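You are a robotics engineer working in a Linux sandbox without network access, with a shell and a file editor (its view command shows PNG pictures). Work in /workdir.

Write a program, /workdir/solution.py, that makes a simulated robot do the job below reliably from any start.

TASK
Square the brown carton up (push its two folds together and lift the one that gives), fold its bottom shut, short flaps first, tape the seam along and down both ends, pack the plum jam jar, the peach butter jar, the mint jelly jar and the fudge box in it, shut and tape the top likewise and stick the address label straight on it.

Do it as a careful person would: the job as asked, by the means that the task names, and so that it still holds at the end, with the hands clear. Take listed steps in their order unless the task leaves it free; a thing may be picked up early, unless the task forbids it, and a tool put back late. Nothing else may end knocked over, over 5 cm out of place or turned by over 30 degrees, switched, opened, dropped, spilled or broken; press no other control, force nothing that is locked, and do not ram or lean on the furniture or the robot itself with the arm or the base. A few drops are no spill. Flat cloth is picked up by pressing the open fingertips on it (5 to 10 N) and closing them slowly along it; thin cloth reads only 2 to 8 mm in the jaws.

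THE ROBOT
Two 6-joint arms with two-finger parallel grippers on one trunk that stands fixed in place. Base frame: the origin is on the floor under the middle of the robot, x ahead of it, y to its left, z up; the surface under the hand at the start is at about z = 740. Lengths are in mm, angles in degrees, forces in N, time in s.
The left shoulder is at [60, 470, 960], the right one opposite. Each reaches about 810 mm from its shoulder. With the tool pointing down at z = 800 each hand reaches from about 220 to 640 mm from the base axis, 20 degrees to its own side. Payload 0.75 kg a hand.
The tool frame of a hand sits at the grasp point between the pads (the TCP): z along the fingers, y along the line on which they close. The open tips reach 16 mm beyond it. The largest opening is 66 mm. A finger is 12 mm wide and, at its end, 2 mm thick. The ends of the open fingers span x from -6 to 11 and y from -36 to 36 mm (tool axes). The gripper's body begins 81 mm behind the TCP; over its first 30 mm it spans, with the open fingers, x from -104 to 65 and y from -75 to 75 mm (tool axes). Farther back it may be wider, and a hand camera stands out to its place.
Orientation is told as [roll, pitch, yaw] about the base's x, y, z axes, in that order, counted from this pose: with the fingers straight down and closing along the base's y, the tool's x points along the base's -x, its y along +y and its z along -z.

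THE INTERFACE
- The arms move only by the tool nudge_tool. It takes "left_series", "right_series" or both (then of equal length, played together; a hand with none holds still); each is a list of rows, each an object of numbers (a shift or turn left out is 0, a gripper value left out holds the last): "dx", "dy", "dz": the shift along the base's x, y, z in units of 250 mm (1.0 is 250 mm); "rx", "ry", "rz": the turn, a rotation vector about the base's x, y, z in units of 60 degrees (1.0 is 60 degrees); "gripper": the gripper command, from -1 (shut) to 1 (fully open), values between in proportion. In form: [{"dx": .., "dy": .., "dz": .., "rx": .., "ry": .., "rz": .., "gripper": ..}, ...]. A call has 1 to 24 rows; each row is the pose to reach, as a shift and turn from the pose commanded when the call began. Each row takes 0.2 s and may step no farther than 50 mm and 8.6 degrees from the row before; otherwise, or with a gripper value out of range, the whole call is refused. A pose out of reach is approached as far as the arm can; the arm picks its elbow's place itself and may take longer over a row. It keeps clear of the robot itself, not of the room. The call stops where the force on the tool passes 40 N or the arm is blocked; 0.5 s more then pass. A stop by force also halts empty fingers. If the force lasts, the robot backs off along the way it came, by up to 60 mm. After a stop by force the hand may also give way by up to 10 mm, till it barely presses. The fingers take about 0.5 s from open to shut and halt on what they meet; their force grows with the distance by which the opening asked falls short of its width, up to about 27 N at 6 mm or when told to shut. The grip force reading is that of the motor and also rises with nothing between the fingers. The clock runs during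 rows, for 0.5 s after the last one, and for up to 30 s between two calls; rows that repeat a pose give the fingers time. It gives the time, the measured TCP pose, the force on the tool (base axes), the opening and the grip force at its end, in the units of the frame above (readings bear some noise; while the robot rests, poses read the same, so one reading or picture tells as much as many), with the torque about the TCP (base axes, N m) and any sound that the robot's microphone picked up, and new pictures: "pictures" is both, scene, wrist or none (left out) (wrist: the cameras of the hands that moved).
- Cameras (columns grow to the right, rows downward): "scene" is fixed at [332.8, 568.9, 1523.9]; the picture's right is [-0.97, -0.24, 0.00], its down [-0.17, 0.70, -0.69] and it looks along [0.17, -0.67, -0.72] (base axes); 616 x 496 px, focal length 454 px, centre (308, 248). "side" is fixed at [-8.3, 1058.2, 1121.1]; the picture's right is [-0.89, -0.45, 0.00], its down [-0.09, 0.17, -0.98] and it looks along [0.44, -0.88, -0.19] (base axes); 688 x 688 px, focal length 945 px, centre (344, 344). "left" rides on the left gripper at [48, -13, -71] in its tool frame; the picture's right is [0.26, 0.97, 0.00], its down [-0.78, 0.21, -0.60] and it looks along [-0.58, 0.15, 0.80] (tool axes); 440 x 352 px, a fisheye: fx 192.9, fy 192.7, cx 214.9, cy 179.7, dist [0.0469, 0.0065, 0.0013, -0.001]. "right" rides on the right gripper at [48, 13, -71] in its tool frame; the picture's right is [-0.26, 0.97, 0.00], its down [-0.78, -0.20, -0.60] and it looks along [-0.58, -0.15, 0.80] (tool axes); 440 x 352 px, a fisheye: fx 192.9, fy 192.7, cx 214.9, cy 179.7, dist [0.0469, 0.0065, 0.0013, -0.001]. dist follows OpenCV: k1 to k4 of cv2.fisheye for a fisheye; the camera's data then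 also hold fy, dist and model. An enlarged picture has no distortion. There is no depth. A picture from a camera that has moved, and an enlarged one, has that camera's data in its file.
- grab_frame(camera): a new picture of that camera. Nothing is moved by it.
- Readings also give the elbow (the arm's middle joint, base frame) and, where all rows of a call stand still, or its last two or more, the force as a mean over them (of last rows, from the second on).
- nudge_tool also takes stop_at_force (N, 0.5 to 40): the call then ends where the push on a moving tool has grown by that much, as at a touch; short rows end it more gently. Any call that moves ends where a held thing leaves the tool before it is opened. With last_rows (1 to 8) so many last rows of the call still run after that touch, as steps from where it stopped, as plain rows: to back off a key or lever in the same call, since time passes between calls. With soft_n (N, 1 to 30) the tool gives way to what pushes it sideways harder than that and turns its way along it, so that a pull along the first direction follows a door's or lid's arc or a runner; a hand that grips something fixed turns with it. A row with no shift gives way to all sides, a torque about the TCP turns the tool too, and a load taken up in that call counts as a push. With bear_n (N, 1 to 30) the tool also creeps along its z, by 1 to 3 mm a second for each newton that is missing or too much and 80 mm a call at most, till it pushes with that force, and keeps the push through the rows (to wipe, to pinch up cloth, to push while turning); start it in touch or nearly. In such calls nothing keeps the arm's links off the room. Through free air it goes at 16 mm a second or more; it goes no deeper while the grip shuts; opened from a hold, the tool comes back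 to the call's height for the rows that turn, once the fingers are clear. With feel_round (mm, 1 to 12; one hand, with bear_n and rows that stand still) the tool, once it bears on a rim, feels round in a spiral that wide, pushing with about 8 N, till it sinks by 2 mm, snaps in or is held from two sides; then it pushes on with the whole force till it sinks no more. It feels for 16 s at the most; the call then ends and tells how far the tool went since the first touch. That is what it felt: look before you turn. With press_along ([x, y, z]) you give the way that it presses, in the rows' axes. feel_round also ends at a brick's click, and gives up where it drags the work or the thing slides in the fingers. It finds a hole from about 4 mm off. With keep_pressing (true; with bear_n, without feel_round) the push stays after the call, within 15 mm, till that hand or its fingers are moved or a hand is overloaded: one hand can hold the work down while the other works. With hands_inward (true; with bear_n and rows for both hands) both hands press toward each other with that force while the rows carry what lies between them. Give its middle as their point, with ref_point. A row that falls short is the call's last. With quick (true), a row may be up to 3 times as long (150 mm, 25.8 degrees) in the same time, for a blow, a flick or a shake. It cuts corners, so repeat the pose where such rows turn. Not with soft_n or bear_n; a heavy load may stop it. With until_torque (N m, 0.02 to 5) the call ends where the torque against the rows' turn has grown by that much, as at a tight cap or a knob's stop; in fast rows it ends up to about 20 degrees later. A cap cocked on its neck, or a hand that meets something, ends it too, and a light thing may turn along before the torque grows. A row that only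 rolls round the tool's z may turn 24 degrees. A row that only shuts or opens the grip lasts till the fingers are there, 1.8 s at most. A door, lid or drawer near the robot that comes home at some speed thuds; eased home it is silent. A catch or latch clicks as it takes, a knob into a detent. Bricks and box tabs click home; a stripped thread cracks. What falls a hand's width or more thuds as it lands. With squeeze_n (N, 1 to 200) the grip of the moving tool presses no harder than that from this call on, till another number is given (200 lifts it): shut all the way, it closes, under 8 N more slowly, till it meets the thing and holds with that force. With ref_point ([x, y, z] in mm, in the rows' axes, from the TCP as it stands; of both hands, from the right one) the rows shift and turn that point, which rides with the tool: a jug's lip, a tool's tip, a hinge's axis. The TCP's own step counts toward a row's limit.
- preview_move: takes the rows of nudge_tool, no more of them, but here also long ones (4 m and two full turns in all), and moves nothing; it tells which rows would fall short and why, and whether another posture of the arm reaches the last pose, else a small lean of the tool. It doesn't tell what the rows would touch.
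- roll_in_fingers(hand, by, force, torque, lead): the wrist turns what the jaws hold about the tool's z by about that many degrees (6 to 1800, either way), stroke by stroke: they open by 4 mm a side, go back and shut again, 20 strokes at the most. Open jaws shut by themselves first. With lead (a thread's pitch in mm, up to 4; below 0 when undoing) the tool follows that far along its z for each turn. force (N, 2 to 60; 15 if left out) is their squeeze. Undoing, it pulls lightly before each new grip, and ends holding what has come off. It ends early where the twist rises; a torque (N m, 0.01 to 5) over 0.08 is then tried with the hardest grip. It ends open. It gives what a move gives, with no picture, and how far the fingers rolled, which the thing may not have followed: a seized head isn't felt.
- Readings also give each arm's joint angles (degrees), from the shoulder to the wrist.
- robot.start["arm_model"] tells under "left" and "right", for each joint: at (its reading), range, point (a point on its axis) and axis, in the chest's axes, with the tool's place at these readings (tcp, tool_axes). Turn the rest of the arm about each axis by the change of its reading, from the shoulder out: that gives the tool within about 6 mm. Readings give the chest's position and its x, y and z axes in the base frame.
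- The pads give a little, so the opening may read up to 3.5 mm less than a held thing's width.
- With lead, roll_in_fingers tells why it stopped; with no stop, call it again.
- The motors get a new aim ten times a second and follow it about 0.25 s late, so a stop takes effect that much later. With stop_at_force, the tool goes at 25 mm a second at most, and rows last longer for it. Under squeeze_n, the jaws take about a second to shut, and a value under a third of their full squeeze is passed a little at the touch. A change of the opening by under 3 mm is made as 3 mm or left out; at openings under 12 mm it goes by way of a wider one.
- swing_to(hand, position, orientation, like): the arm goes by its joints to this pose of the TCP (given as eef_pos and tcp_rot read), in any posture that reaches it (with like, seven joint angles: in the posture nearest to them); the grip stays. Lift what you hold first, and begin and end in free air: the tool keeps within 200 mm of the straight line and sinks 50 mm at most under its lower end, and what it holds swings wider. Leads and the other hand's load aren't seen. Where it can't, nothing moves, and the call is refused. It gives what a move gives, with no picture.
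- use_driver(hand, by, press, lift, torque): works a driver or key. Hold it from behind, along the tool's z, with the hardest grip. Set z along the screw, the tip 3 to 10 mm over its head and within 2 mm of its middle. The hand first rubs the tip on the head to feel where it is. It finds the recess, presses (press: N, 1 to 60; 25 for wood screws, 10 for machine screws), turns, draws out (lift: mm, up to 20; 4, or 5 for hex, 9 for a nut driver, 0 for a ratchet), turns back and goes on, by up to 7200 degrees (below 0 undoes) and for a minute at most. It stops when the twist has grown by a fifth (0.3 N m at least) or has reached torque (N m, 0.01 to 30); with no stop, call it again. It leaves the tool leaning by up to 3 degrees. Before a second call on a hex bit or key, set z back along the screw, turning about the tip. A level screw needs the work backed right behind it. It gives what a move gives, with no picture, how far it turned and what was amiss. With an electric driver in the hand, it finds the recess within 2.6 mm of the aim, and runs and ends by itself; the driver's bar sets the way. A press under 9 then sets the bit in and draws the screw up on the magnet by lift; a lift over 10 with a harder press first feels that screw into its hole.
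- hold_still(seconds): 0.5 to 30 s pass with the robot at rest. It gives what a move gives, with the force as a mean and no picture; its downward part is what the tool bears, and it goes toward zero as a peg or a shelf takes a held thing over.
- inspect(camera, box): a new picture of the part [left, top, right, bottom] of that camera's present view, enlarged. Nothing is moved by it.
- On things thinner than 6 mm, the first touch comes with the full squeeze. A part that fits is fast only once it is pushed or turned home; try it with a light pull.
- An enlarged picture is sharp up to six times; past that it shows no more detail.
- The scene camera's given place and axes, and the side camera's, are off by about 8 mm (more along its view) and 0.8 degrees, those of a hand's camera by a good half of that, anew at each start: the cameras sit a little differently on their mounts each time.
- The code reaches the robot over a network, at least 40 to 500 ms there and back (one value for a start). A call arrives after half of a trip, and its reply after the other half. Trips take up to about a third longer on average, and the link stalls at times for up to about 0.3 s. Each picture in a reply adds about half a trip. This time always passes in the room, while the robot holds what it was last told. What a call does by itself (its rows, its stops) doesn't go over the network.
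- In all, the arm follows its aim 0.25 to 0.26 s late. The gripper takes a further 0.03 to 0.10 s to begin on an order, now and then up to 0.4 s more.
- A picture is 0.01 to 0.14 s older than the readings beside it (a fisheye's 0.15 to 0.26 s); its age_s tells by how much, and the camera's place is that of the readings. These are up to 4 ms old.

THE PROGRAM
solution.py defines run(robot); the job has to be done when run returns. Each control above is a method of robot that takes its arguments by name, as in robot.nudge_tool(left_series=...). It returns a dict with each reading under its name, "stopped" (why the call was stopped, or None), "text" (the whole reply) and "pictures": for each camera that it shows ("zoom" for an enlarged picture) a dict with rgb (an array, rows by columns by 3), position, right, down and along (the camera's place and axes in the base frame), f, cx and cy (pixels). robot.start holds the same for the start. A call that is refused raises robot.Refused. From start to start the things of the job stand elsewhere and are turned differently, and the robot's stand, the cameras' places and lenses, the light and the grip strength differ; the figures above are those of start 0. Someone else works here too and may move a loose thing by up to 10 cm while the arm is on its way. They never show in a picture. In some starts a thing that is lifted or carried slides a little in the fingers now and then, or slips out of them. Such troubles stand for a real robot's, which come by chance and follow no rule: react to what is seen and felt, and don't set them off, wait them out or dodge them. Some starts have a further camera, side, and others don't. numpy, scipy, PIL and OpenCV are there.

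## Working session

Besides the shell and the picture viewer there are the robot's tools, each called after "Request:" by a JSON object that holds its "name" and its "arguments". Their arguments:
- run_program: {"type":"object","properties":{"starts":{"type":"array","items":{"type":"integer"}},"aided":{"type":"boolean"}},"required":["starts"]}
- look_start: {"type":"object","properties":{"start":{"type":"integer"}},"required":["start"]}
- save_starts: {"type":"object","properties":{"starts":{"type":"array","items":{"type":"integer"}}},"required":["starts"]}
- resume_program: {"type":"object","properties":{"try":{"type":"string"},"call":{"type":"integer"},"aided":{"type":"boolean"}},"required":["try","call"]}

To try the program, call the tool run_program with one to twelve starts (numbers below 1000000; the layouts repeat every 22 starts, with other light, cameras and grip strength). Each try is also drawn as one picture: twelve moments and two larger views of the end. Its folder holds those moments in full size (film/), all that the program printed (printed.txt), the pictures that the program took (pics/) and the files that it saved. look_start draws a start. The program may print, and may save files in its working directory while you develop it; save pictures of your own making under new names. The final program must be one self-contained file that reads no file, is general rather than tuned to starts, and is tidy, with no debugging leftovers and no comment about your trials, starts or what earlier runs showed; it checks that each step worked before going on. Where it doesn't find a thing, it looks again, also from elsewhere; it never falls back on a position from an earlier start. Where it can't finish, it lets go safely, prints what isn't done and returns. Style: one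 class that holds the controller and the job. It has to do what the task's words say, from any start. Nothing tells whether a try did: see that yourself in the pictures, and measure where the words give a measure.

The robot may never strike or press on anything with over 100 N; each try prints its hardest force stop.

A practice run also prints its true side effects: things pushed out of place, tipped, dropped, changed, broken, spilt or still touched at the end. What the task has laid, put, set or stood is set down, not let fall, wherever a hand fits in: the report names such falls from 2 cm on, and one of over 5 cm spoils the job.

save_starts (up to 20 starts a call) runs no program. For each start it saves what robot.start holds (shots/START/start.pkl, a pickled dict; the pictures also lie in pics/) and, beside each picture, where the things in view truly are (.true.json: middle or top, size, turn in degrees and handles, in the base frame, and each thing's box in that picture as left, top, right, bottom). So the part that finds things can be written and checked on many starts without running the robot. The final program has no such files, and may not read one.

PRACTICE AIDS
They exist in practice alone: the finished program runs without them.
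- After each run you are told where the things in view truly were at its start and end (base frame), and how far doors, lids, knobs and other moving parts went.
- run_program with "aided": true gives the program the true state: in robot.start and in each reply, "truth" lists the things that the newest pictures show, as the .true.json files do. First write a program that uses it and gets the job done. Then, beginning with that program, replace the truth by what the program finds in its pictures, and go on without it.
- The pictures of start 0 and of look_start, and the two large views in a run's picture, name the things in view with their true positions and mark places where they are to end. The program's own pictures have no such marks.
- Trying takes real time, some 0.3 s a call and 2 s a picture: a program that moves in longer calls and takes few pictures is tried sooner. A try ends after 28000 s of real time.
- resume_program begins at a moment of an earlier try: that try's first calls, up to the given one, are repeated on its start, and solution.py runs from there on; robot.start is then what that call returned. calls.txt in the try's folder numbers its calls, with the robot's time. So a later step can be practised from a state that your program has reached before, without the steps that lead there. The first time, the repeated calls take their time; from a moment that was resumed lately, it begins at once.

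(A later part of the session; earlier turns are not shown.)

```bash
cd /workdir && cat src/a_geometry.py | cut -c1-220 | head -150; cat src/b_control.py
```

```text
"""Builds a flat carton up, packs it, tapes it shut and labels it.

Lengths are in mm and angles in degrees. A pose is a pair (position, rotation matrix) in the
base frame; a waypoint may add the opening of the jaws as a third item.
"""
import contextlib
import itertools
import math
import re

import cv2
import numpy as np
from scipy.optimize import least_squares, minimize
from scipy.spatial.transform import Rotation


def vec(*values):
    return np.array(values, float)


X, Y, Z = np.eye(3)
DOWN = np.diag([-1., 1., -1.])
SIGN = {'left': 1, 'right': -1}
SIDE = {k: side for side, k in SIGN.items()}
SHOULDER = {'left': vec(60, 470, 960), 'right': vec(60, -470, 960)}
UPPER_ARM, FOREARM, HAND, FINGERTIP = 305.9, 300., 199.7, 16.
FINGER_TAPER = 18
JOINT_LOW = vec(-175, -104, 2, -175, -105, -175)
JOINT_HIGH = vec(175, 70, 178, 175, 126, 175)
# Friction and sag leave each joint within this band round its command, before any load.
PLAY_LOW = vec(-.12, -.3, -.05, -.2, 0, -.17)
PLAY_HIGH = vec(.15, .75, .75, .2, .3, .15)
TABLE = 740.
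PLATFORM = 185, 835  # front edge and top of the robot's own stand


def unit(v):
    v = np.asarray(v, float)
    return v / np.linalg.norm(v, axis=-1, keepdims=True)


def cos_sin(angle):
    return math.cos(math.radians(angle)), math.sin(math.radians(angle))


def bearing(v):
    return math.degrees(math.atan2(v[1], v[0]))


def wrap(angle, period=360):
    return (angle + period / 2) % period - period / 2


def rx(angle):
    c, s = cos_sin(angle)
    return np.array([[1, 0, 0], [0, c, -s], [0, s, c]])


def ry(angle):
    c, s = cos_sin(angle)
    return np.array([[c, 0, s], [0, 1, 0], [-s, 0, c]])


def rz(angle):
    c, s = cos_sin(angle)
    return np.array([[c, -s, 0], [s, c, 0], [0, 0, 1]])


def from_rotvec(v):
    return Rotation.from_rotvec(v, degrees=True).as_matrix()


def to_rotvec(rot):
    return Rotation.from_matrix(rot).as_rotvec(degrees=True)


def blend(a, b, t):
    return a[0] + (b[0] - a[0]) * t, from_rotvec(to_rotvec(b[1] @ a[1].T) * t) @ a[1]


def apart(a, b):
    """Distance and angle between two poses."""
    return np.linalg.norm(a[0] - b[0]), np.linalg.norm(to_rotvec(a[1] @ b[1].T))


def hand(heading, pitch=90, roll=0):
    """Fingers pointing along `heading`, `pitch` below level, rolled about their own axis.

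    Unrolled, the jaws close on a level line and the camera hangs on the near, lower side.
    """
    return rz(heading) @ ry(pitch - 90) @ DOWN @ rz(roll)


def tips_at(point, rot, *opening):
    return (point - rot[:, 2] * FINGERTIP, rot) + opening


def forward(side, q):
    k = -SIGN[side]
    waist = rz(k * q[0])
    elbow = SHOULDER[side] + waist @ ry(q[1] - 78.79) @ X * UPPER_ARM
    forearm = waist @ ry(q[1] + q[2] - 90)
    end = forearm @ rx(k * q[3]) @ ry(q[4]) @ rx(k * q[5])
    rot = np.c_[-end[:, 2], end[:, 1], end[:, 0]]
    return elbow + forearm[:, 0] * FOREARM + rot[:, 2] * HAND, rot


def inverse(side, point, rot):
    """Joint angles for both postures of the wrist; a wrist out of reach is drawn in."""
    k = -SIGN[side]
    wrist = point - rot[:, 2] * HAND - SHOULDER[side]
    d = min(np.linalg.norm(wrist), UPPER_ARM + FOREARM - 1)
    rise = math.degrees(math.atan2(wrist[2], math.hypot(wrist[0], wrist[1])))
    up = math.degrees(math.acos((UPPER_ARM**2 + d * d - FOREARM**2) / (2 * UPPER_ARM * d)))
    down = math.degrees(math.acos((FOREARM**2 + d * d - UPPER_ARM**2) / (2 * FOREARM * d)))
    arm = [k * bearing(wrist), 78.79 - rise - up, 11.21 + up + down]
    m = (rz(bearing(wrist)) @ ry(down - rise)).T @ np.c_[rot[:, 2], rot[:, 1], -rot[:, 0]]
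    bend = math.degrees(math.acos(np.clip(m[0, 0], -1, 1)))
    first, last = bearing((-m[2, 0], m[1, 0])), bearing((m[0, 2], m[0, 1]))
    return [vec(*arm, k * first, bend, k * last),
            vec(*arm, k * wrap(first + 180), -bend, k * wrap(last + 180))]


def joint_room(q):
    return min((q - JOINT_LOW).min(), (JOINT_HIGH - q).min())


def reach(side, point, rot):
    return np.linalg.norm(point - rot[:, 2] * HAND - SHOULDER[side])


def shoulder_load(q, payload):
    """Torque in N m that the arm and a payload in kg put on the shoulder."""
    upper, fore = UPPER_ARM * cos_sin(q[1] - 78.79)[0], FOREARM * cos_sin(q[1] + q[2] - 90)[0]
    tool = (ry(q[1] + q[2] - 90) @ rx(q[3]) @ ry(q[4]))[0, 0]
    return (2.29 * upper + 1.42 * fore + 100 * tool + payload * (upper + fore + HAND * tool)) / 102


def within_reach(side, pose):
    """The pose, with the hand leant toward its shoulder as far as the arm needs."""
    point, rot = pose[:2]
    for _ in range(30):
        if reach(side, point, rot) < 590:
            break
        rot = from_rotvec(2 * unit(np.cross(rot[:, 2], point - SHOULDER[side]))) @ rot
    return (point, rot) + pose[2:]


def hand_outline(side, pose, opening):
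    """Points on fingers, rail, cameras and wrist, for keeping the hand off things."""
class Slipped(Mishap):
    """A held thing left the fingers."""


def expect(condition, trouble):
    if not condition:
        raise Mishap(trouble)


class CartonPacker:
    """Controls both arms and does the job with them."""

    def __init__(self, robot):
        self.robot = robot
        self.reply, self.sounds = robot.start, []
        # Per arm: 6 joint offsets, 3 shoulder shifts, 3 camera shifts, 3 camera turns.
        self.errors = {side: np.zeros(15) for side in SIGN}
        self.payload = {side: 0. for side in SIGN}
        self.aim, self.play, self.trim = {}, {}, {}
        self.restart_from_readings(*SIGN)
        self.things, self.table = {}, None
        self.table_tint = {side: np.zeros(3) for side in SIGN}
        self.shape, self.skew, self.bends, self.seen_at = 'flat', 0, (), None
        self.floor, self.fold_height, self.views = {1: 0, -1: 0}, 5.3, []
        self.flat_place = self.swept = self.gun_grip = self.held = self.taped = None
        self.gun_shift, self.tries, self.packed, self.way_back = 0, 0, {}, []

    # ------------------------------------------------------------------ arms

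    def call(self, control, **arguments):
        self.reply = control(**arguments)
        for line in re.findall('heard: (.*)', self.reply['text']):
            self.sounds += line.split(', ')

    def joints(self, side):
        return np.delete(vec(*self.reply[side + '_joint angles']), 2)

    def true_pose(self, side, q):
        point, rot = forward(side, q + self.errors[side][:6])
        return point + self.errors[side][6:9], rot

    def pose(self, side):
        return self.true_pose(side, self.joints(side))

    def goal(self, side):
        return self.true_pose(side, self.aim[side])

    def opening(self, side):
        return self.reply[side + '_opening']

    def force(self, side):
        return vec(*self.reply[side + '_contact_force'])

    def torque(self, side):
        return vec(*self.reply[side + '_wrist_torque'])

    def postures(self, side, pose):
        error = self.errors[side]
        return [q - error[:6] for q in inverse(side, pose[0] - error[6:9], pose[1])]

    def nearest(self, side, pose, q):
        return min(self.postures(side, pose), key=lambda other: np.abs(other - q).sum())

    def play_band(self, side, q):
        load = shoulder_load(q, self.payload[side]) * vec(0, 1, 0, 0, 0, 0)
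        return PLAY_LOW + .08 * load, PLAY_HIGH + .2 * load

    def command(self, side, q, play):
        return forward(side, np.clip(q - play - self.trim[side], JOINT_LOW + .3, JOINT_HIGH - .3))

    def plan_rows(self, paths, speed, turn):
        """Cuts straight paths into rows of (joints, play, command, opening) for each hand."""
        state = {s: (self.aim[s], self.play[s], self.command(s, self.aim[s], self.play[s]))
                 for s in paths}
        begin = {s: self.goal(s) for s in paths}
        rows = []
        for waypoints in zip(*paths.values()):
            ends = dict(zip(paths, waypoints))
            spans = [apart(ends[s], begin[s]) for s in paths]
            count = math.ceil(max(max(d / speed, a / turn) for d, a in spans) * 5 - .01) or 1
            for i in range(1, count + 1):
                after = {}
                for s in paths:
                    q = self.nearest(s, blend(begin[s], ends[s], i / count), state[s][0])
                    play = np.clip(state[s][1] - 15 * (q - state[s][0]), *self.play_band(s, q))
                    after[s] = q, play, self.command(s, q, play)
                spans = [apart(after[s][2], state[s][2]) for s in paths]
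                parts = math.ceil(max(max(d / 48, a / 8.2) for d, a in spans)) or 1
                for j in range(1, parts + 1):
                    rows.append({s: (*after[s][:2], blend(state[s][2], after[s][2], j / parts),
                                     ends[s][2:]) for s in paths})
                state = after
            begin = ends
        return rows

    def move(self, speed=150., turn=35., hold=0, options=None, **paths):
        """Moves one hand or both through waypoints, and raises Mishap if they can't get there."""
        rows = self.plan_rows(paths, speed, turn)
        rows += rows[-1:] * hold
        for first in range(0, len(rows), 24):
            chunk, series = rows[first:first + 24], {}
            for s in paths:
                origin, axes = self.command(s, self.aim[s], self.play[s])
                series[s + '_series'] = []
                for _, _, (point, rot), opening in (row[s] for row in chunk):
                    values = np.r_[(point - origin) / 250, to_rotvec(rot @ axes.T) / 60,
                                   np.clip(np.divide(opening, 33) - 1, -1, 1)]
                    names = 'dx', 'dy', 'dz', 'rx', 'ry', 'rz', 'gripper'
                    series[s + '_series'].append(dict(zip(names, values.tolist())))
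            self.call(self.robot.nudge_tool, **series, **(options or {}))
            self.check_stop()
            if 'out of reach' in self.reply['text']:
                self.restart_from_readings(*paths)
                return expect(all(apart(self.pose(s), paths[s][-1])[0] < 25 for s in paths),
                              'a pose was out of reach')
            for s in paths:
                self.aim[s], self.play[s] = chunk[-1][s][:2]

    def check_stop(self):
        reason = self.reply['stopped']
        if reason:
            self.restart_from_readings(*SIGN)
            raise (Slipped if 'left the tool' in reason else Mishap)(reason)

    def restart_from_readings(self, *sides):
        """At the start, and after a stop, the robot holds its hands where they stand."""
        for side in sides:
            self.aim[side], self.trim[side] = self.joints(side), np.zeros(6)
            self.play[side] = sum(self.play_band(side, self.aim[side])) / 2

    def go(self, side, *waypoints, **how):
        self.move(**{side: waypoints}, **how)

    def both(self, path, **how):
        """Moves both hands; `path` gives the waypoints for 1 (left) and -1 (right)."""
        self.move(**{side: path(k) for side, k in SIGN.items()}, **how)

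    def shifted(self, side, shift, *opening):
        point, rot = self.goal(side)
        return (point + shift, rot) + opening

    def shift(self, side, shift, *opening, **how):
        self.go(side, self.shifted(side, shift, *opening), **how)

    def grip(self, side, opening, **options):
        self.go(side, self.shifted(side, 0, opening), hold=2, options=options)

    def retrim(self, side, trim):
        self.aim[side] = self.aim[side] + trim - self.trim[side]
        self.trim[side] = trim

    def settle(self, *sides, within=1.5):
        """In free air: takes out what the soft joints have left of a move."""
        goals, trims = {s: self.goal(s) for s in sides}, dict(self.trim)
        misses = dict.fromkeys(sides, math.inf)
        for attempt in range(3):
            before, misses = misses, {s: apart(self.pose(s), goals[s])[0] for s in sides}
            blocked = [s for s in sides if misses[s] > max(5, .85 * before[s])]
            off = blocked or [s for s in sides if misses[s] > within and attempt < 2]
            if not off:
                break
            for s in off:
                self.retrim(s, trims[s] if blocked else self.trim[s] + self.joints(s) - self.aim[s])
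            self.move(**{s: [goals[s]] for s in off})
            if blocked:
                self.trace('! blocked', off)
                break

    def give(self, side):
        """How far a hand stands above its goal: the harder it presses, the farther."""
        return self.pose(side)[0][2] - self.goal(side)[0][2]

    def tips(self, side):
        point, rot = self.pose(side)
        return point + rot[:, 2] * FINGERTIP

    def span(self):
        return np.linalg.norm(self.tips('left') - self.tips('right'))

    def lower(self, side, height, **how):
        """Goes on down until the hand, as measured, is at this height."""
        self.shift(side, Z * (height - self.pose(side)[0][2]), speed=40, **how)

    def swing_joints(self, side, q):
        point, rot = forward(side, q)
        angles = Rotation.from_matrix(rot @ DOWN).as_euler('xyz', degrees=True)
        self.call(self.robot.swing_to, hand=side, position=point.tolist(),
                  orientation=angles.tolist(), like=np.insert(q, 2, 0).tolist())
        self.check_stop()
        self.aim[side] = self.joints(side)
        self.play[side] = np.clip(self.aim[side] - q, *self.play_band(side, q))
        self.trim[side] = self.aim[side] - q - self.play[side]

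    def ease(self, side, q, poses):
        """How far the joints keep from their limits, and the wrist from straight, along a path."""
        least = math.inf
        for a, b in zip(poses, poses[1:]):
            for t in np.linspace(0, 1, 7):
                q = min((q + wrap(other - q) for other in self.postures(side, blend(a, b, t))),
                        key=lambda other: np.abs(other - q).sum())
                least = min(least, joint_room(q), 3 * abs(q[4]))
        return least

    def clearance(self, points, but=()):
        """Least distance from these points to the things on the table."""
        return min((block_distance(points, BLOCKS[self.shape if name == CARTON else name], *place)
                    for name, place in self.things.items() if name not in but), default=math.inf)

    def hand_room(self, side, q):
        return self.clearance(hand_outline(side, self.true_pose(side, q), 66))

    def sweeps_clear(self, side, a, b):
        """Whether the hand keeps off the things on the table while its joints go from a to b."""
        rooms = [self.hand_room(side, a + (b - a) * t) for t in np.linspace(0, 1, 15)]
        return min(rooms) > min(35, rooms[0] - 2, rooms[-1] - 2)

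    def swing(self, side, pose, *then, flipped=False):
        """Goes to a pose through free air, in the posture that suits the poses that follow."""
        end, other = self.postures(side, pose)
        if flipped or then and (self.ease(side, end, (pose, *then))
                                < min(15, self.ease(side, other, (pose, *then)))):
            end = other
        away = vec(0, SIGN[side] * 40, 50)
        for out, back in sorted(itertools.product(range(4), repeat=2), key=sum):
            leave = within_reach(side, self.shifted(side, away * out))
            arrive = within_reach(side, (pose[0] + away * back, pose[1]))
            q = self.nearest(side, arrive, end) if back else end
            if joint_room(q) < -2 and back or not self.sweeps_clear(
                    side, self.nearest(side, leave, self.aim[side]), q):
                continue
            if out:
                self.go(side, leave)
            try:
                self.swing_joints(side, q)
            except self.robot.Refused:
                continue
            if back:
                self.go(side, pose[:2])
            return
        raise Mishap(f'the {side} arm found no free way')

    def rise(self, side, height=910):
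        self.go(side, within_reach(side, self.shifted(side, Z * max(0, height - self.goal(side)[0][2]))))

    def let_go(self, side, opening):
        self.grip(side, opening, squeeze_n=200)
        self.payload[side] = 0

    def over_carton(self, side):
        tips = vec(*self.tips(side)[:2], TABLE)[None]
        return block_distance(tips, BLOCKS[self.shape], *self.things[CARTON]) < 0

    def back_off(self, side):
        """Opens a hand a little and takes it up and aside; out of the open carton, straight up."""
        with contextlib.suppress(Mishap):
            self.go(side, self.pose(side))
            self.let_go(side, self.opening(side) + 14)
        point, rot = self.goal(side)
        inside = self.shape == 'upright' and self.over_carton(side)
        clear = Z * max(25, 950 - point[2]) if inside else Z * 25 - rot[:, 2] * 30
        for shift in (clear, Y * SIGN[side] * 50 + Z * max(50, 1010 - point[2])):
            with contextlib.suppress(Mishap):
                self.go(side, within_reach(side, (point + shift, rot)), speed=80)
```

```bash
cd /workdir && sed -n 150,292p src/a_geometry.py | cut -c1-160; cat src/o_tape.py src/p_label.py src/x_job.py
```

```text
    """Points on fingers, rail, cameras and wrist, for keeping the hand off things."""
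    half = [(x * k, opening / 2 + y, z) for k in (1, -1)
            for x, y, z in ((6, 2, 16), (15, 13, -12), (24, 24, -40), (22, 24, -72))]
    half += [(x * k, y, z) for k in (1, -1) for x, y, z in (
        (15, 75, -80), (23, 40, -80), (30, 0, -80), (15, 75, -102), (30, 30, -140), (35, 35, -200))]
    half += [(-100, 21, -92), (-110, 21, -118), (-80, 21, -102), (-50, 21, -112)]
    lens = [(x, y - 13 * SIGN[side], z) for y in (-15, 15) for x, z in ((65, -74), (44, -60))]
    return pose[0] + np.r_[half, np.array(half) * (1, -1, 1), lens] @ pose[1].T


def outside(points, x, y, half_x, half_y, rounding):
    """How far points lie outside a rounded rectangle, seen from above."""
    out = np.abs(points[..., :2] - (x, y)) - (half_x, half_y)
    return np.linalg.norm(np.maximum(out, 0), axis=-1) + np.minimum(out.max(-1), 0) - rounding


def level_grid(centre, half_x, half_y, step):
    x, y = (np.arange(-(half // step), half // step + 1) * step for half in (half_x, half_y))
    return np.stack(np.meshgrid(x, y, [0], indexing='ij'), -1)[:, :, 0] + centre


def block_distance(points, blocks, centre, yaw):
    """Least distance from points to a thing made of rounded blocks; below 0 inside it."""
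    local = (points - (*centre[:2], TABLE)) @ rz(yaw)
    least = math.inf
    for *shape, height in blocks:
        least = min(least, np.maximum(outside(local, *shape), local[:, 2] - height).min())
    return least


def rectangle(half_x, half_y, z=0):
    """Points all round a level rectangle."""
    t = np.linspace(-1, 1, 12, endpoint=False)
    ring = np.r_[np.c_[t, t * 0 + 1], np.c_[t * 0 + 1, -t]]
    return np.c_[np.r_[ring, -ring] * (half_x, half_y), np.full(48, z)]


def cuboid(half_x, half_y, low, high):
    return np.array(list(itertools.product((-half_x, half_x), (-half_y, half_y), (low, high))), float)


def cylinder(x, y, radius, low, high):
    return np.array([vec(x, y, z) + rz(a) @ X * radius for a in range(0, 360, 12) for z in (low, high)])


def carton_panels(shape, x, y, yaw, skew=0, *bends):
    """The carton as panels of four corners each, with its walls `skew` off square.

    The bends are those of the upper flaps: the long left and right, the short near and far one.
    """
    if shape == 'flat':
        panels = cuboid(121, HALF_FLAT, 2, 9)[np.array([(0, 2, 4, 6), (1, 3, 5, 7)])]
    elif shape == 'tube':
        c, s = cos_sin(90 - skew)
        ring = [(102, 1), (102 - 149 * c, 2 + 149 * s), (-102 - 149 * c, 2 + 149 * s), (-102, 1)]
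        panels = [[(end, *corner) for end in (-121, 121) for corner in pair]
                  for pair in zip(ring, ring[1:] + ring[:1])]
    elif shape == 'lying':
        panels = cuboid(86, 76, 0, 206)[np.array(
            [(0, 1, 2, 3), (0, 1, 4, 5), (2, 3, 6, 7), (1, 3, 5, 7), (0, 2, 4, 6)])]
    else:
        panels = []
        for turn, bend in zip((0, 180, 90, 270), bends):
            hinge, half, top = (HALF_LENGTH, 76, -4) if turn % 180 else (HALF_WIDTH, 103, 0)
            top += RIMS[shape] - TABLE
            c, s = cos_sin(bend)
            wall = [(end, hinge + 1.5, z) for z in (0, top) for end in (-half, half)]
            flap = [(end, hinge - r * s + c, top + r * c + s)
                    for r in (0, 73) for end in (3 - half, half - 3)]
            panels += list([wall, flap] @ rz(turn).T)
        panels = panels @ np.array([X, Y + X * cos_sin(skew)[1], Z])
    return panels @ rz(yaw).T + (x, y, TABLE)


def on_flap(hinge, angle, radius, out=0):
    """Distance from the carton's middle, and height, of a point on the outer face of a flap."""
    c, s = cos_sin(angle)
    return hinge - radius * s + (2 + out) * c, radius * c + (2 + out) * s


CARTON, GUN, FEEDER, FUDGE = 'brown carton', 'tape gun', 'label feeder', 'fudge box'
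LABEL, STUCK = 'address label', 'label on the carton'
TAPES = {'inverted': 'tape on the bottom', 'upright': 'tape on the top'}
JARS = 'plum jam jar', 'peach butter jar', 'mint jelly jar'
ITEMS = *JARS, FUDGE
# Each thing as rounded blocks: x and y of the middle, half length, half width, rounding, height.
BLOCKS = {'flat': [(0, 0, 122, 174, 0, 12)], 'tube': [(0, -15, 122, 118, 0, 152)],
          'inverted': [(0, 0, 103, 76, 0, 245)], 'lying': [(0, 0, 86, 76, 0, 206)],
          'upright': [(0, 0, 103, 76, 0, 174)],
          GUN: [(36, 8, 0, 0, 54, 58), (-90, -16, 68, 14, 0, 48), (60, -30, 94, 32, 0, 58)],
          FEEDER: [(0, 0, 60, 59, 0, 76)], LABEL: [(0, 0, 38, 57, 0, 76)],
          FUDGE: [(0, 0, 40, 22.5, 0, 40)], **{jar: [(0, 0, 0, 0, 26, 66)] for jar in JARS}}
# For each shape of the carton: the height of its walls' top.
RIMS = {'flat': TABLE, 'tube': TABLE, 'inverted': 911, 'lying': 946, 'upright': 840}
# Tints against the table: warmth (red over blue), redness and brightness, as logarithms.
BROWN, ORANGE, RED, GOLD = (.45, 0, 0), (.9, 0, -.25), (.85, .8, -.35), (.35, 0, .25)
WHITE, CREAM, SLATE, SHADE = (-.08, 0, .45), (.08, 0, .4), (-.1, 0, -.35), (.45, 0, -.5)
# How each thing looks from above: layers of (height, [rounded rectangle and its tint]).
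PATTERNS = {
    CARTON: [(749, [(0, 0, 122, 174, 0, BROWN), (86, 27, 36, 2.5, 0, SHADE),
                    (-86, 27, 36, 2.5, 0, SHADE)])],
    GUN: [(796, [(36, 8, 0, 0, 53, ORANGE), (36, 8, 0, 0, 37, RED)]),
          (779, [(-93, -17, 65, 12, 0, RED)])],
    LABEL: [(815, [(0, 26, 52, 52, 0, SLATE), (0, 0, 38, 57, 0, WHITE), (0, -14, 33, 6.5, 0, RED)])],
    STUCK: [(840, [(0, 0, 38, 57, 0, vec(*WHITE) - BROWN), (0, -14, 33, 6.5, 0, vec(*RED) - BROWN)])],
    **{tape: [(RIMS[shape], [(0, 0, 100, 24, 0, vec(*ORANGE) - BROWN)])] for shape, tape in TAPES.items()},
    FUDGE: [(780, [(0, 0, 40, 22.5, 0, RED), (0, 0, 40, 15.5, 0, CREAM)])],
    **{jar: [(806, [(0, 0, 0, 0, 25, GOLD), (0, 0, 0, 0, 17, WHITE)])] for jar in JARS}}
GLASS = dict(zip(JARS, ((.18, .3, -.95), (.95, .05, -.55), (.08, -.68, -.55))))
LIKENESS = {CARTON: .4, GUN: .4, LABEL: .33, STUCK: .45, FUDGE: .5, **dict.fromkeys(JARS, .36)}
WHOLE_TABLE = vec(510, -40, TABLE), (270, 600)
TABLE_GRID = level_grid(WHOLE_TABLE[0], 280, 660, 5)
WIDTHS = {GUN: 20, FUDGE: 45, **{jar: 52 for jar in JARS}}
HALF_LENGTH, HALF_WIDTH, HALF_FLAT = 101.5, 74.5, 174.
PACK_PITCH = 62
SEAM = -25  # the seam's heading at which the right arm bears the gun best
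HOLDING = hand(-75, 38, 180)
# The gun's frame: from the handle's middle toward the roller, toward the roll, and across.
GUN_CENTRE, ROLLER = vec(94.3, 17.2, 0), vec(234, -35, 0)
GUN_GRIP = vec(46, 0, -1), hand(180, 84)
GUN_SOLIDS = [(RED, cuboid(65, 10, -15, 15)), (ORANGE, cylinder(130, 25, 53, -27, 28)),
              (RED, cylinder(130, 25, 37, 27, 27))]
# For each shape of the carton: likely skews and bends.
LIKELY = {'flat': [()], 'tube': [(80,), (50,), (15,)], 'lying': [()], **dict.fromkeys(
    ('inverted', 'upright'),
    [(0, 0, 0, 0, 0), (0, 0, 0, 85, 85), (0, 50, 50, 90, 90), (0, 88, 88, 90, 90)])}
# Joint angles from which a hand's camera sees the table, with every joint well exercised.
TOUR = np.array([
    (50, -15, 125, -45, 40, -115), (75, 25, 75, -65, 100, -120), (45, 15, 70, -15, 45, -160),
    (25, -15, 130, 60, 20, -160), (50, -25, 140, -45, 20, -40), (60, -20, 155, -130, 55, -15),
    (60, 25, 65, -30, 90, -15), (35, 0, 80, -10, 80, 35), (55, 35, 35, -15, 100, 50),
    (25, 35, 40, 50, 95, 40), (-5, 20, 60, 30, 110, -20), (-35, -35, 150, 85, 80, 40),
    (-10, -10, 110, 0, 100, 0), (0, -15, 105, 0, 70, 0)], float)


class Unfinished(Exception):
    """A step could not be done."""


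class Mishap(Unfinished):
    """Something went wrong that another try may mend."""



    # ------------------------------------------------------------------ taping

    def gun_lying(self, raised=0, up=0):
        """The hand on the gun's handle, with the gun lying (0) or stood up on its roller (1).

        While the table bears the roller, the gun's weight can't turn it in the fingers.
        """
        centre, yaw = self.things[GUN]
        end = ROLLER - Z * 29
        axes = rz(yaw - 25 * raised) @ ry(36 * raised**2) @ rx(90 * raised)
        rest = vec(*centre[:2], TABLE + 29 + 13 * math.hypot(*axes[:2, 2]) + up)
        point = rest + rz(yaw) @ (end - GUN_CENTRE) + axes @ (self.gun_grip[0] - end)
        return point, axes @ self.gun_grip[1]

    def grip_gun(self):
        def handle(back=50):
            rot = self.gun_lying(.11)[1]
            return self.gun_lying()[0] - rot[:, 2] * back, rot

        self.gun_grip = GUN_GRIP
        for _ in range(4):
            if self.come_to(GUN, 'right', handle, flipped=True):
                self.go('right', handle(30) + (50,), handle(0), speed=60)
                self.grip('right', 0)
                if self.holds('right', GUN):
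                    return
                self.leave_gun()
        raise Mishap('the tape gun could not be gripped')

    def leave_gun(self):
        self.let_go('right', 60)
        self.shift('right', -130 * self.goal('right')[1][:, 2])

    def shift_gun_place(self, shift):
        self.things[GUN] = self.things[GUN][0] + Y * shift, self.things[GUN][1]
        self.gun_shift += shift

    def widen_gap(self):
        """Slides the gun aside for the time being, where it leaves too little room to work in."""
        low, high = self.gap()
        centre, yaw = self.things[GUN]
        side = rectangle(154, 62, 20) @ rz(yaw).T + (*centre[:2], TABLE)
        shift = 0
        while (high - low + shift < 480
               and self.clearance(side - Y * (shift + 5), (CARTON, GUN)) > 18):
            shift += 5
        if shift > 25:
            self.grip_gun()
            self.shift('right', -Y * shift, speed=40)
            self.shift_gun_place(-shift)
            self.leave_gun()
            self.still_there(GUN, 'right')

    def take_gun(self):
        self.grip_gun()
        self.payload['right'], self.held = .45, (GUN, 'right')
        self.go('right', *[self.gun_lying(t) for t in np.linspace(.2, 1, 9)], turn=25)
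        self.go('right', self.gun_lying(1, 30), self.gun_lying(1, self.things[CARTON][0][2] - 660))
        expect(self.holds('right', GUN), 'the tape gun slipped')

    def put_gun_back(self):
        if self.shape == 'upright':
            self.shift_gun_place(-self.gun_shift)
        self.go('right', self.gun_lying(1, self.things[CARTON][0][2] - 660))
        self.measure_gun()
        self.go('right', self.gun_lying(1, 30))
        self.settle('right', within=3)
        self.go('right', self.gun_lying(1), speed=40)
        self.go('right', *[self.gun_lying(t) for t in np.linspace(.9, .11, 9)], turn=25)
        self.held = None
        self.leave_gun()

    def roller_at(self, x, z, pitch, twist=0):
        """The hand that puts the roller here over the seam; a twist of the wrist presses it on."""
        centre, yaw = self.things[CARTON]
        axes = rz(yaw) @ ry(pitch) @ rx(90)
        point = centre + rz(yaw) @ vec(x, 0, z) + axes @ (self.gun_grip[0] - ROLLER)
        return point, rz(yaw) @ ry(pitch + twist) @ rx(90) @ self.gun_grip[1]

    def roll(self, *places, speed=30):
        self.go('right', *[self.roller_at(*place) for place in places], speed=speed, turn=15)
        self.tape_report(places[-1])

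    def roller_push(self):
        """The level force at the roller, along the seam, that would explain the wrist's torque."""
        point, rot = self.pose('right')
        lever = rot @ self.gun_grip[1].T @ (ROLLER - self.gun_grip[0])
        return self.torque('right') @ rz(self.things[CARTON][1])[:, 1] / lever[2] * 1000

    def roll_on_wall(self, k, heights, pitch):
        """Rolls along the far (1) or near (-1) end wall, pressing hard enough for the tape to take."""
        free, twist = self.roller_push(), 20
        self.roll((k * 116, heights[0], pitch), speed=50)
        for z in heights:
            self.roll((k * 110, z, pitch, k * twist))
            while k * (self.roller_push() - free) < 5.7 and twist < 35:
                twist += 4
                self.roll((k * 110, z, pitch, k * twist))
        return k * twist

    def press_on_top(self, x, z, pitch):
        """Rolls to a place on the seam; gives the height to aim at for the right pressure."""
        self.roll((x, z, pitch), speed=40)
        return np.clip(z + self.give('right') - 22, -22, 0)

    def laid(self):
        """The stretches of tape that were heard to come off the roll since it last parted."""
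        return ' '.join(self.sounds).split('snap')[-1].count('rip')

    def start_strip(self):
        """Lays the tape up the far end and round onto the top. Gives the height to go on at."""
        for _ in range(3):
            self.roll((150, 55, 84), speed=80)
            self.measure_gun()
            self.roll((145, -45, 84), speed=80)
            self.settle('right', within=3)
            self.sounds = []
            self.roll_on_wall(1, (-45, -32, -20, -6), 84)
            far = self.laid()
            self.roll((116, -6, 84))
            self.measure_gun()
            self.roll((116, 26, 86))
            self.settle('right', within=6)
            if far >= 2:
                self.roll((92, 24, 88))
                z = self.press_on_top(84, 4, 88)
                z = self.press_on_top(76, z, 88)
                z = self.press_on_top(55, z, 88)
                if self.laid() > far:
                    return z
                self.roll((55, 55, 86))
        raise Mishap('the tape would not take')

    def tape_seam(self):
        """One strip up the far end, along the seam and down the near end. True if it ran unbroken."""
        self.roll((160, 100, 50), (155, 80, 68), speed=120)
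        z = self.start_strip()
        begun = self.laid()
        self.go('left', self.shifted('left', Z * 55), self.at(-20, 50, 40, HOLDING),
                self.at(-20, 50, -20, HOLDING), speed=60)
        self.trace('hold')
        self.sounds = []
        z = self.press_on_top(-20, z, 86)
        z = self.press_on_top(-75, z, 84)
        self.roll((-100, z, 82), (-128, z + 5, 78))
        top = self.laid()
        self.roll((-132, -14, 40))
        self.measure_gun()
        self.roll((-132, -14, 40))
        self.settle('right', within=3)
        twist = self.roll_on_wall(-1, (-14, -32, -52), 40)
        whole = ' '.join(self.sounds).split('snap')[0].count('rip')
        for pitch in (47, 54, 60, 66):
            self.roll((-110, -52, pitch, twist))
            if self.sounds[-1:] == ['snap']:
                break
        self.roll((-125, -52, 48), (-150, -50, 48), (-150, 50, 48), speed=60)
        self.go('left', self.shifted('left', Z * 70), self.shifted('left', vec(30, 100, 100)))
        self.roll((0, 120, 45), speed=100)
        self.trace('! taped', begun, top, whole)
        return top >= 3 and whole >= top + 2

    def seal(self, shape, shut):
        """Shuts the upper end of the carton and tapes it."""
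        centre, yaw = self.find_carton(shape)
        fit, seen, _ = self.locate(TAPES[shape], self.views, centre, (6, 12), [yaw])
        self.trace('! tape', round(fit, 2), rz(-yaw) @ (seen - centre))
        if self.taped == shape and fit > .55:
            return True
        shut()
        self.take_gun()
        self.taped = shape if self.tape_seam() else None
        self.put_gun_back()
        return False

    # ------------------------------------------------------------------ labelling

    def label_pinch(self, heading, pitch, up=0, back=0):
        """The left hand on the corner of the label that stands out from the feeder."""
        centre, yaw = self.things[LABEL]
        axes = rz(yaw + 90)
        point = centre + axes @ (vec(-49, 22, up) - rz(heading) @ X * back)
        return tips_at(point, axes @ hand(heading, pitch, -90))

    def take_label(self):
        """Peels the label off the feeder. Gives the hand's heading against the label's length."""
        def cost(way):
            poses = [self.label_pinch(*way, 0, back) for back in (0, 30)]
            wrists = [point - rot[:, 2] * HAND for point, rot in poses]
            room = min(max(x - 205, z - 930) for x, _, z in wrists)
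            return 4 * max(0, 20 - room) + abs(way[0] + 70) + 3 * way[1]

        self.search(LABEL, 'left')
        heading, pitch = min(itertools.product(range(-90, -49, 10), (15, 25, 35)), key=cost)
        self.swing('left', self.label_pinch(heading, pitch, 110, 60), self.label_pinch(heading, pitch),
                   self.at(-49, 51, 20, hand(heading, 15, -90)))
        self.go('left', self.label_pinch(heading, pitch, 55, 35) + (24 if pitch < 20 else 30,))
        expect(self.still_there(LABEL, 'left'), 'the label had moved')
        self.go('left', self.label_pinch(heading, pitch, 0, 30))
        self.settle('left')
        self.go('left', self.label_pinch(heading, pitch), speed=30)
        self.grip('left', 0)
        self.trace('label', heading, pitch)
        point, rot = self.goal('left')
        room = np.clip((point - rot[:, 2] * HAND)[0] - 235, 0, 60)
        back = rz(self.things[LABEL][1]) @ -Y * room
        self.go('left', *[self.shifted('left', back * part + Z * up)
                          for part, up in ((0, 15), (.35, 40), (1, 80), (1, 130))], speed=30)
        return heading

    def stick_label(self):
        """Lays the label on the left top flap, along the seam, and presses it on."""
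        centre, yaw = self.find_carton('upright')
        fit, seen, turn = self.locate(STUCK, self.views, centre, (50, 60), yaw + np.arange(-110, -69, 10))
        self.trace('! stuck', round(fit, 2), rz(-yaw) @ (seen - centre), turn + 90 - yaw)
        if fit > LIKENESS[STUCK]:
            return True
        heading = self.take_label()

        def laid(z, pitch, droop):
            return self.at(-49, 51, z, ry(-droop) @ hand(heading, pitch, -90))

        def dab(x, y, z):
            return self.at(x, y, z, hand(90, 60), 50)

        self.swing('right', dab(0, -60, 150)[:2])
        self.go('left', laid(105, 8, 15))
        self.settle('left')
        self.go('left', laid(40, 8, 15), laid(25, 8, 12), laid(14, 12, 5), laid(7, 15, 0), speed=30)
        self.go('right', dab(22, 22, 30))
        self.go('right', dab(22, 22, -6), speed=40)
        self.trace('pressed')
        self.grip('left', 14)
        self.shift('left', -40 * self.goal('left')[1][:, 2], speed=30)
        self.shift('left', vec(0, 60, 100), 66)
        for x, y in ((22, 57), (22, 5), (-22, 5), (-22, 30), (-22, 57)):
            self.go('right', self.shifted('right', Z * 26), dab(x, y, 20), dab(x, y, -6), speed=70)
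        self.shift('right', vec(0, -80, 120), 66)
        return False

    # ------------------------------------------------------------------ the job

    def recover(self):
        """After a mishap: puts down what is held and takes both hands clear."""
        if self.held and self.held[0] != GUN:
            with contextlib.suppress(Mishap):
                self.put_item_back()
        self.back_off('left')
        if self.held and self.holds('right', GUN):
            with contextlib.suppress(Mishap):
                self.rise('right', self.things[CARTON][0][2] + 280)
                self.go('right', self.roller_at(0, 120, 45), speed=80)
                self.put_gun_back()
        self.held = None
        self.back_off('right')

    def achieve(self, step, *arguments):
        """Repeats a step, which looks before it acts, until it finds its work done."""
        trouble = 'it did not work out'
        for self.tries in range(7):
            try:
                if step(*arguments):
                    return
            except (Mishap, self.robot.Refused) as mishap:
                trouble = str(mishap)
                self.trace('! MISHAP', mishap)
                self.recover()
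        raise Unfinished(trouble)

    def steps(self):
        return [('find the things', self.survey),
                ('clear the middle of the table', self.clear_lane),
                ('square the carton up', self.square_up),
                ('stand it bottom up', self.stand_up),
                ('fold the short bottom flaps', self.fold_short_flaps),
                ('shut and tape the bottom', self.seal, 'inverted', self.shut_bottom),
                ('tip the carton on its end', self.tip_over, 'inverted', 'lying'),
                ('turn it upright', self.tip_over, 'lying', 'upright'),
                *[(f'pack the {name}', self.pack, name) for name in ITEMS],
                ('shut and tape the top', self.seal, 'upright', self.shut_top),
                ('stick the label on', self.stick_label)]

    def do_job(self):
        steps = self.steps()
        try:
            while steps:
                self.achieve(*steps[0][1:])
                del steps[0]
            print('The carton is packed, taped and labelled.')
        except Unfinished as trouble:
            self.recover()
            print(f'Stopped, as {trouble}. Not done:', '; '.join(step[0] for step in steps))
```

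```bash
cd /workdir && cat src/j_find.py src/n_shut.py
```

```text
    # ------------------------------------------------------------------ finding things

    def tour(self, side, stations):
        """Pictures from those of these joint angles that the arm can get to."""
        views = []
        for q in stations:
            if self.hand_room(side, q) > 35 and self.sweeps_clear(side, self.aim[side], q):
                with contextlib.suppress(self.robot.Refused):
                    self.swing_joints(side, q)
                    views.append(self.look(side))
        return views

    def survey(self):
        """Looks round with both hands, calibrates the arms from the pictures and finds all things."""
        views = []
        for side in SIGN:
            self.swing_joints(side, TOUR[-1])
        for aside, margin in ((0, .12), (8, .06), (-8, 0)):
            for side in SIGN:
                views += self.tour(side, TOUR + aside * vec(1, 0, 0, 0, 0, 1))
            if self.calibrate(views) > 300:
                self.balance_colours(views)
                if self.find_all(views) > margin:
                    return True
        raise Unfinished('not all things for the job were found')

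    def find_all(self, views):
        """Notes where each thing is; gives by how much the poorest find is better than needed."""
        fits = {}
        for name in (CARTON, GUN, LABEL, FUDGE):
            fits[name], centre, yaw = self.locate(name, views, *WHOLE_TABLE, range(0, 360, 10))
            self.put(name, centre, wrap(yaw))
        lids = []
        for _ in range(7):
            lids.append(self.locate(JARS[0], views, *WHOLE_TABLE, [0], [lid[1] for lid in lids]))
        lids = [(fit - (self.clearance(vec(*centre[:2], TABLE)[None], JARS) < 10), centre,
                 self.glass_tint(views, centre)) for fit, centre, _ in lids]
        for name in JARS:
            fits[name], centre = max(((fit + min(.1, .45 - math.dist(tint, GLASS[name])), centre)
                                      for fit, centre, tint in lids), key=lambda jar: jar[0])
            self.put(name, centre, 0)
        self.things[CARTON][0][2] = TABLE
        self.table = self.top_view(views, TABLE_GRID)
        self.trace('! found', *[f'{name[:4]} {fit:.2f}' for name, fit in fits.items()])
        return min(fit - LIKENESS[name] for name, fit in fits.items())

    def glass_tint(self, views, centre):
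        """The tint of a jar's contents, as the views show it from the side."""
        seen = [np.ones((1, 4))]
        for view in views:
            toward = view['eye'] - centre
            wall = np.array([[vec(*centre[:2], z) + rz(bearing(toward) + a) @ X * 25
                              for a in range(-30, 31, 15)] for z in range(750, 791, 8)])
            if unit(toward)[2] < .8 and np.linalg.norm(toward) < 650:
                seen.append(self.sample(view, self.tints(view), wall).reshape(-1, 4))
        seen = np.vstack(seen)
        seen = seen[seen[:, 3] > .99, :3]
        return np.median(seen[seen[:, 2] <= np.percentile(seen[:, 2], 60)], axis=0)

    def put(self, name, centre, yaw):
        self.things[name] = centre, yaw
        if name == LABEL:
            self.things[FEEDER] = centre + rz(yaw) @ Y * 26, yaw

    def is_bare(self, spot):
        """Whether the survey showed nothing but table round this spot."""
        tints = self.table[outside(TABLE_GRID, *spot[:2], 0, 0, 55) < 0]
        return (np.abs(tints) > (.15, .15, .3)).any(1).mean() < .1

    def still_there(self, name, side):
        """Looks at a thing from where the hand is. False if it has moved; it is then found anew."""
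        centre, yaw = self.things[name]
        yaws = [0] if name in JARS else yaw + vec(-6, 0, 6)
        fit, seen, turn = self.locate(name, [self.look(side)], centre, (9, 9), yaws)
        self.trace('! seen', name, round(fit, 2), seen - centre, turn - yaw)
        if fit > LIKENESS[name] and np.linalg.norm((seen - centre)[:2]) < 12:
            if self.pose(side)[0][2] > seen[2] + 90:
                self.put(name, seen, turn)
            return True
        self.rise(side)
        self.search(name, side)
        return False

    def search(self, name, side):
        """Finds a thing again: near where it was, from above, or else anywhere on the table."""
        centre, yaw = self.things[name]
        others = [self.things[other][0] for other in JARS if other != name]
        yaws = [0] if name in JARS else yaw + np.arange(0, 360, 10)
        views, area = [], (centre, (130, 130))
        for turn in (0, 50, -50, None):
            if turn is None:
                views, area = views + self.tour(side, TOUR), WHOLE_TABLE
            else:
                heading = bearing(centre - SHOULDER[side]) + turn
                point = vec(*centre[:2], 1010) - rz(heading) @ X * 50
                self.swing(side, within_reach(side, (point, hand(heading, 75))))
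                self.grip(side, 66)
                views.append(self.look(side))
            fit, seen, turned = self.locate(name, views, *area, yaws, others)
            self.trace('! searched', name, round(fit, 2), seen - centre, turned - yaw)
            if fit > LIKENESS[name] + .08:
                return self.put(name, seen, turned)
        raise Unfinished(f'the {name} was not found again')

    def watch(self, sides, turn=0):
        """Takes the hands to where they see the carton whole, from above and past their fingers."""
        centre = self.things[CARTON][0]
        target = vec(min(centre[0], 430), .7 * centre[1], TABLE + BLOCKS[self.shape][0][-1] * .55)
        for side in sides:
            heading = turn - 60 * SIGN[side]
            rot = hand(heading, 60)
            eye = target - hand(heading, 51)[:, 2] * 400
            self.swing(side, within_reach(side, (eye - rot @ vec(48, 0, -71), rot)))
        self.move(**{side: [self.shifted(side, 0, 66)] for side in sides})

    def find_carton(self, *shapes, sides=tuple(SIGN)):
        """Sees which of these shapes the carton has, where it is and how it is bent."""
        if self.seen_at == self.reply['time'] and self.shape in shapes:
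            return self.things[CARTON]
        self.views = []
        for turn in (0, 20, -20):
            self.watch(sides, turn)
            self.views += [self.look(side) for side in sides]
            _, x, purity, shape = max((self.fit_carton(self.views, shape) + (shape,) for shape in shapes),
                                      key=lambda fit: fit[0])
            self.trace('! carton', shape, x[:4], x[4:].round(), round(purity, 2))
            if purity > (.3 if shape == 'upright' else .6):
                self.shape, self.skew, self.bends = shape, np.r_[x, 0][3], x[4:]
                self.things[CARTON], self.seen_at = (vec(*x[:2], RIMS[shape]), x[2]), self.reply['time']
                return self.things[CARTON]
        raise Unfinished('the carton was not found as it should be')

    def measure_gun(self):
        grip, purity = self.fit_gun(self.look('right'))
        self.trace('! grip', grip[0], to_rotvec(grip[1] @ GUN_GRIP[1].T), round(purity, 2))
        if purity > .5:
            pivot = to_rotvec(grip[1] @ GUN_GRIP[1].T)[1]
            self.gun_grip = grip[0] * (1, 0, 1), ry(pivot) @ GUN_GRIP[1]

    # ------------------------------------------------------------------ folding

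    def hold_short_flaps(self):
        """Folds both short flaps in; the right hand's open fingers end up one on each."""
        def near(angle, out=0):
            x, z = on_flap(HALF_LENGTH, angle, 45, out)
            return self.at(-x, 18, z - 4, hand(-15, 45), 0)

        def far(angle, out=0):
            x, z = on_flap(HALF_LENGTH, angle, min(52 + angle / 3, 66), out)
            return self.at(x - 33, -14, z - 4, hand(90, 55 + min(angle, 90) / 5, 180), 66)

        for side, (point, rot, opening) in (('left', near(0, 25)), ('right', far(0, 25))):
            self.swing(side, within_reach(side, (point + Z * 70, rot)))
            self.go(side, (point, rot, opening))
        self.settle('left', 'right')
        self.move(left=[near(a) for a in (0, 15, 30, 45, 60, 75, 90, 98)],
                  right=[far(a) for a in (0, 10, 20, 30, 40, 50, 60, 70)], speed=50)
        self.trace('near')
        self.go('right', far(85), far(100), speed=40)
        self.trace('far')
        self.go('left', near(80), near(70, 30), self.at(-170, 60, 120, hand(-15, 45)), speed=80)
        self.trace('both')

    def left_flap(self, angle, out=0):
        y, z = on_flap(HALF_WIDTH, angle, 56, out)
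        return self.at(-20, y, z + 3, HOLDING, 0)

    def right_flap(self, angle, out=0):
        y, z = on_flap(HALF_WIDTH, angle, 54, out)
        return self.at(-62, -y, z + 3, hand(108, 50, 180), 0)

    def fold_long_flaps(self, *sides):
        """Pushes the long flaps on these sides down, till the hands rest on the top."""
        flaps = {side: self.left_flap if side == 'left' else self.right_flap for side in sides}
        for side, flap in flaps.items():
            point, rot, _ = flap(0, 25)
            self.swing(side, within_reach(side, (point + Z * 70, rot)))
            self.go(side, flap(0, 25))
        self.settle(*sides)
        self.move(**{side: [flap(a) for a in (0, 15, 30, 45, 60, 75, 90, 112 if side == 'left' else 105)]
                     for side, flap in flaps.items()}, speed=50)
        self.trace('folded', *sides)
        expect(all(4 < self.give(side) < 32 for side in sides), 'a long flap would not fold')

    def hold_seam(self):
        """The left hand goes from its flap across the seam and holds both; the right lets go."""
        self.go('left', self.left_flap(75), self.at(-20, 0, 22, HOLDING), self.at(-20, -17, 12, HOLDING),
                self.at(-20, -17, -20, HOLDING), speed=50)
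        self.go('right', self.right_flap(80, 20), self.at(-62, -120, 100, hand(108, 50, 180), 50))
        self.trace('hold')
        self.find_carton(self.shape, sides=['right'])
        expect(10 < self.give('left') < 33 and self.bends[1] > 45, 'the long flaps were not held down')

    def shut_top(self):
        """Ends with the left hand across the seam, holding both long flaps."""
        if self.bends[0] < 25:
            self.hold_short_flaps()
            self.fold_long_flaps('left')
            self.shift('right', Z * 100)
        else:
            self.fold_long_flaps('left')
        self.fold_long_flaps('right')
        self.hold_seam()

    def pinch(self, angle, back=0, *opening):
        """The left hand on the near end of the left long flap, which is bent by this angle."""
        x, y, z = Y * HALF_WIDTH + rx(angle) @ vec(-70 - back, 0, 48)
        return self.at(x, y, z, rx(angle) @ hand(0, 8), *opening)

    def turn_carton(self, heading):
        """Takes the carton by its left long flap to the work place. Gives the flap's angle."""
        (start, yaw), bend = self.things[CARTON], self.bends[0] * (self.bends[0] > 12)
        place, path = self.work_place() + Z * start[2], []
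        for t in np.linspace(1, 0, 7):
            self.things[CARTON] = start + (place - start) * t, yaw + (heading - yaw) * t
            path.insert(0, self.pinch(bend))
        point, rot = self.pinch(bend, 70)
        self.swing('left', (point + Z * 40, rot), *path)
        self.go('left', self.pinch(bend, 50, 44 - bend / 4))
        self.settle('left')
        self.go('left', self.pinch(bend), speed=60)
        self.grip('left', 0)
        self.trace('pinched')
        expect(.8 < self.opening('left') < 8, 'the long flap was not gripped')
        self.go('left', *path, speed=60, turn=20)
        self.things[CARTON] = place, heading
        self.trace('turned')
        return bend

    def leave_flap(self, angle):
        self.go('left', self.pinch(angle, 0, 30), self.pinch(angle), self.pinch(angle, 60), speed=50)
        self.shift('left', vec(0, 40, 60), 0)

    def shut_bottom(self):
        """Turns the carton by one long flap, folds the other, then that one, and holds both."""
        centre, yaw = self.things[CARTON]
        placed = math.dist(centre[:2], self.work_place()[:2]) < 30 and abs(yaw - SEAM) < 12
        if self.bends[0] > 62 or placed and min(self.bends[:2]) > 25:
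            self.fold_long_flaps(*SIGN)
            return self.hold_seam()
        if self.tries and max(self.bends[:2]) < 25:
            if yaw > -75:
                self.leave_flap(self.turn_carton(-90))
                self.find_carton('inverted')
            self.crease()
            self.find_carton('inverted')
        bend = self.turn_carton(SEAM)
        self.find_carton('inverted', sides=['right'])
        self.fold_long_flaps('right')
        self.go('left', *[self.pinch(a) for a in (0, 20, 40, 60, 72) if a >= bend], self.pinch(45), speed=50)
        self.trace('rolled')
        self.leave_flap(45)
        self.swing('left', self.at(-20, 90, 110, HOLDING))
        self.go('left', self.left_flap(40, 15), self.left_flap(45), self.left_flap(60), speed=50)
        return self.hold_seam()

    def on_wall(self, k, place, angle, second, lift=0, y=69):
        """Open fingertips on a long wall of the carton, tipped by `angle` from bottom up.

        They hold only while they stand nearly square to the wall, so they ride with it.
        """
        centre, yaw = place
        c, s = cos_sin(angle)
        axes = rz(yaw) @ ry(-angle)
        middle = vec(*centre[:2], TABLE + 86 * abs(c) + 103 * s + lift)
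        return tips_at(middle + axes @ vec(52, k * y, 0 if second else 63),
                       axes @ ry(180 * second) @ hand(-k * 90, 11), 66)

    def flip_place(self):
        """Where the hands have room to set the carton down the right way up."""
        def cost(place):
            hands = [hand_outline(side, self.on_wall(k, place, 180, 1, 0, 80), 66)
                     for side, k in SIGN.items()]
            return (3 * max(0, 12 - self.clearance(np.vstack(hands), [CARTON]))
                    + np.linalg.norm(place[0] - self.work_place()))

        return min(((self.work_place() + (x, y, 0), SEAM + 3) for x in (0, -10, -20)
                    for y in range(-25, 26, 5)), key=cost)

    def tip_over(self, before, after):
        """Squeezes the carton between both hands and gives it a quarter turn."""
        start, place, second = self.find_carton(before, after), self.flip_place(), before == 'lying'
        if self.shape == after:
            return True

        def wall(k, t, lift=0, y=69):
            between = [a + (b - a) * t for a, b in zip(start, place)]
            return self.on_wall(k, between, 90 * (second + t), second, lift, y)

        for side, k in SIGN.items():
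            self.swing(side, wall(k, 0, 60, 110), wall(k, 0), wall(k, .5), wall(k, 1))
        self.both(lambda k: [wall(k, 0, 0, 92)])
        self.settle(*SIGN)
        self.both(lambda k: [wall(k, 0, 3)], speed=30)
        self.trace('squeezed')
        expect(140 < self.span() < 175, 'the carton was not held between the hands')
        grip = np.mean([self.pose(side)[0][2] - wall(k, 0)[0][2] for side, k in SIGN.items()])
        self.both(lambda k: [wall(k, t, 22) for t in np.linspace(0, 1, 7)], speed=70, turn=25)
        self.trace('turned', round(grip, 1))
        self.move(**{side: [self.shifted(side, Z * (wall(k, 1, grip - 2)[0][2] - self.pose(side)[0][2]))]
                     for side, k in SIGN.items()}, speed=30)
        self.trace('set down')
        self.both(lambda k: [wall(k, 1, 0, 88), wall(k, 1, 60, 100), wall(k, 1, 110, 150)], speed=80)
        self.shape, self.things[CARTON] = after, place
        return False
```

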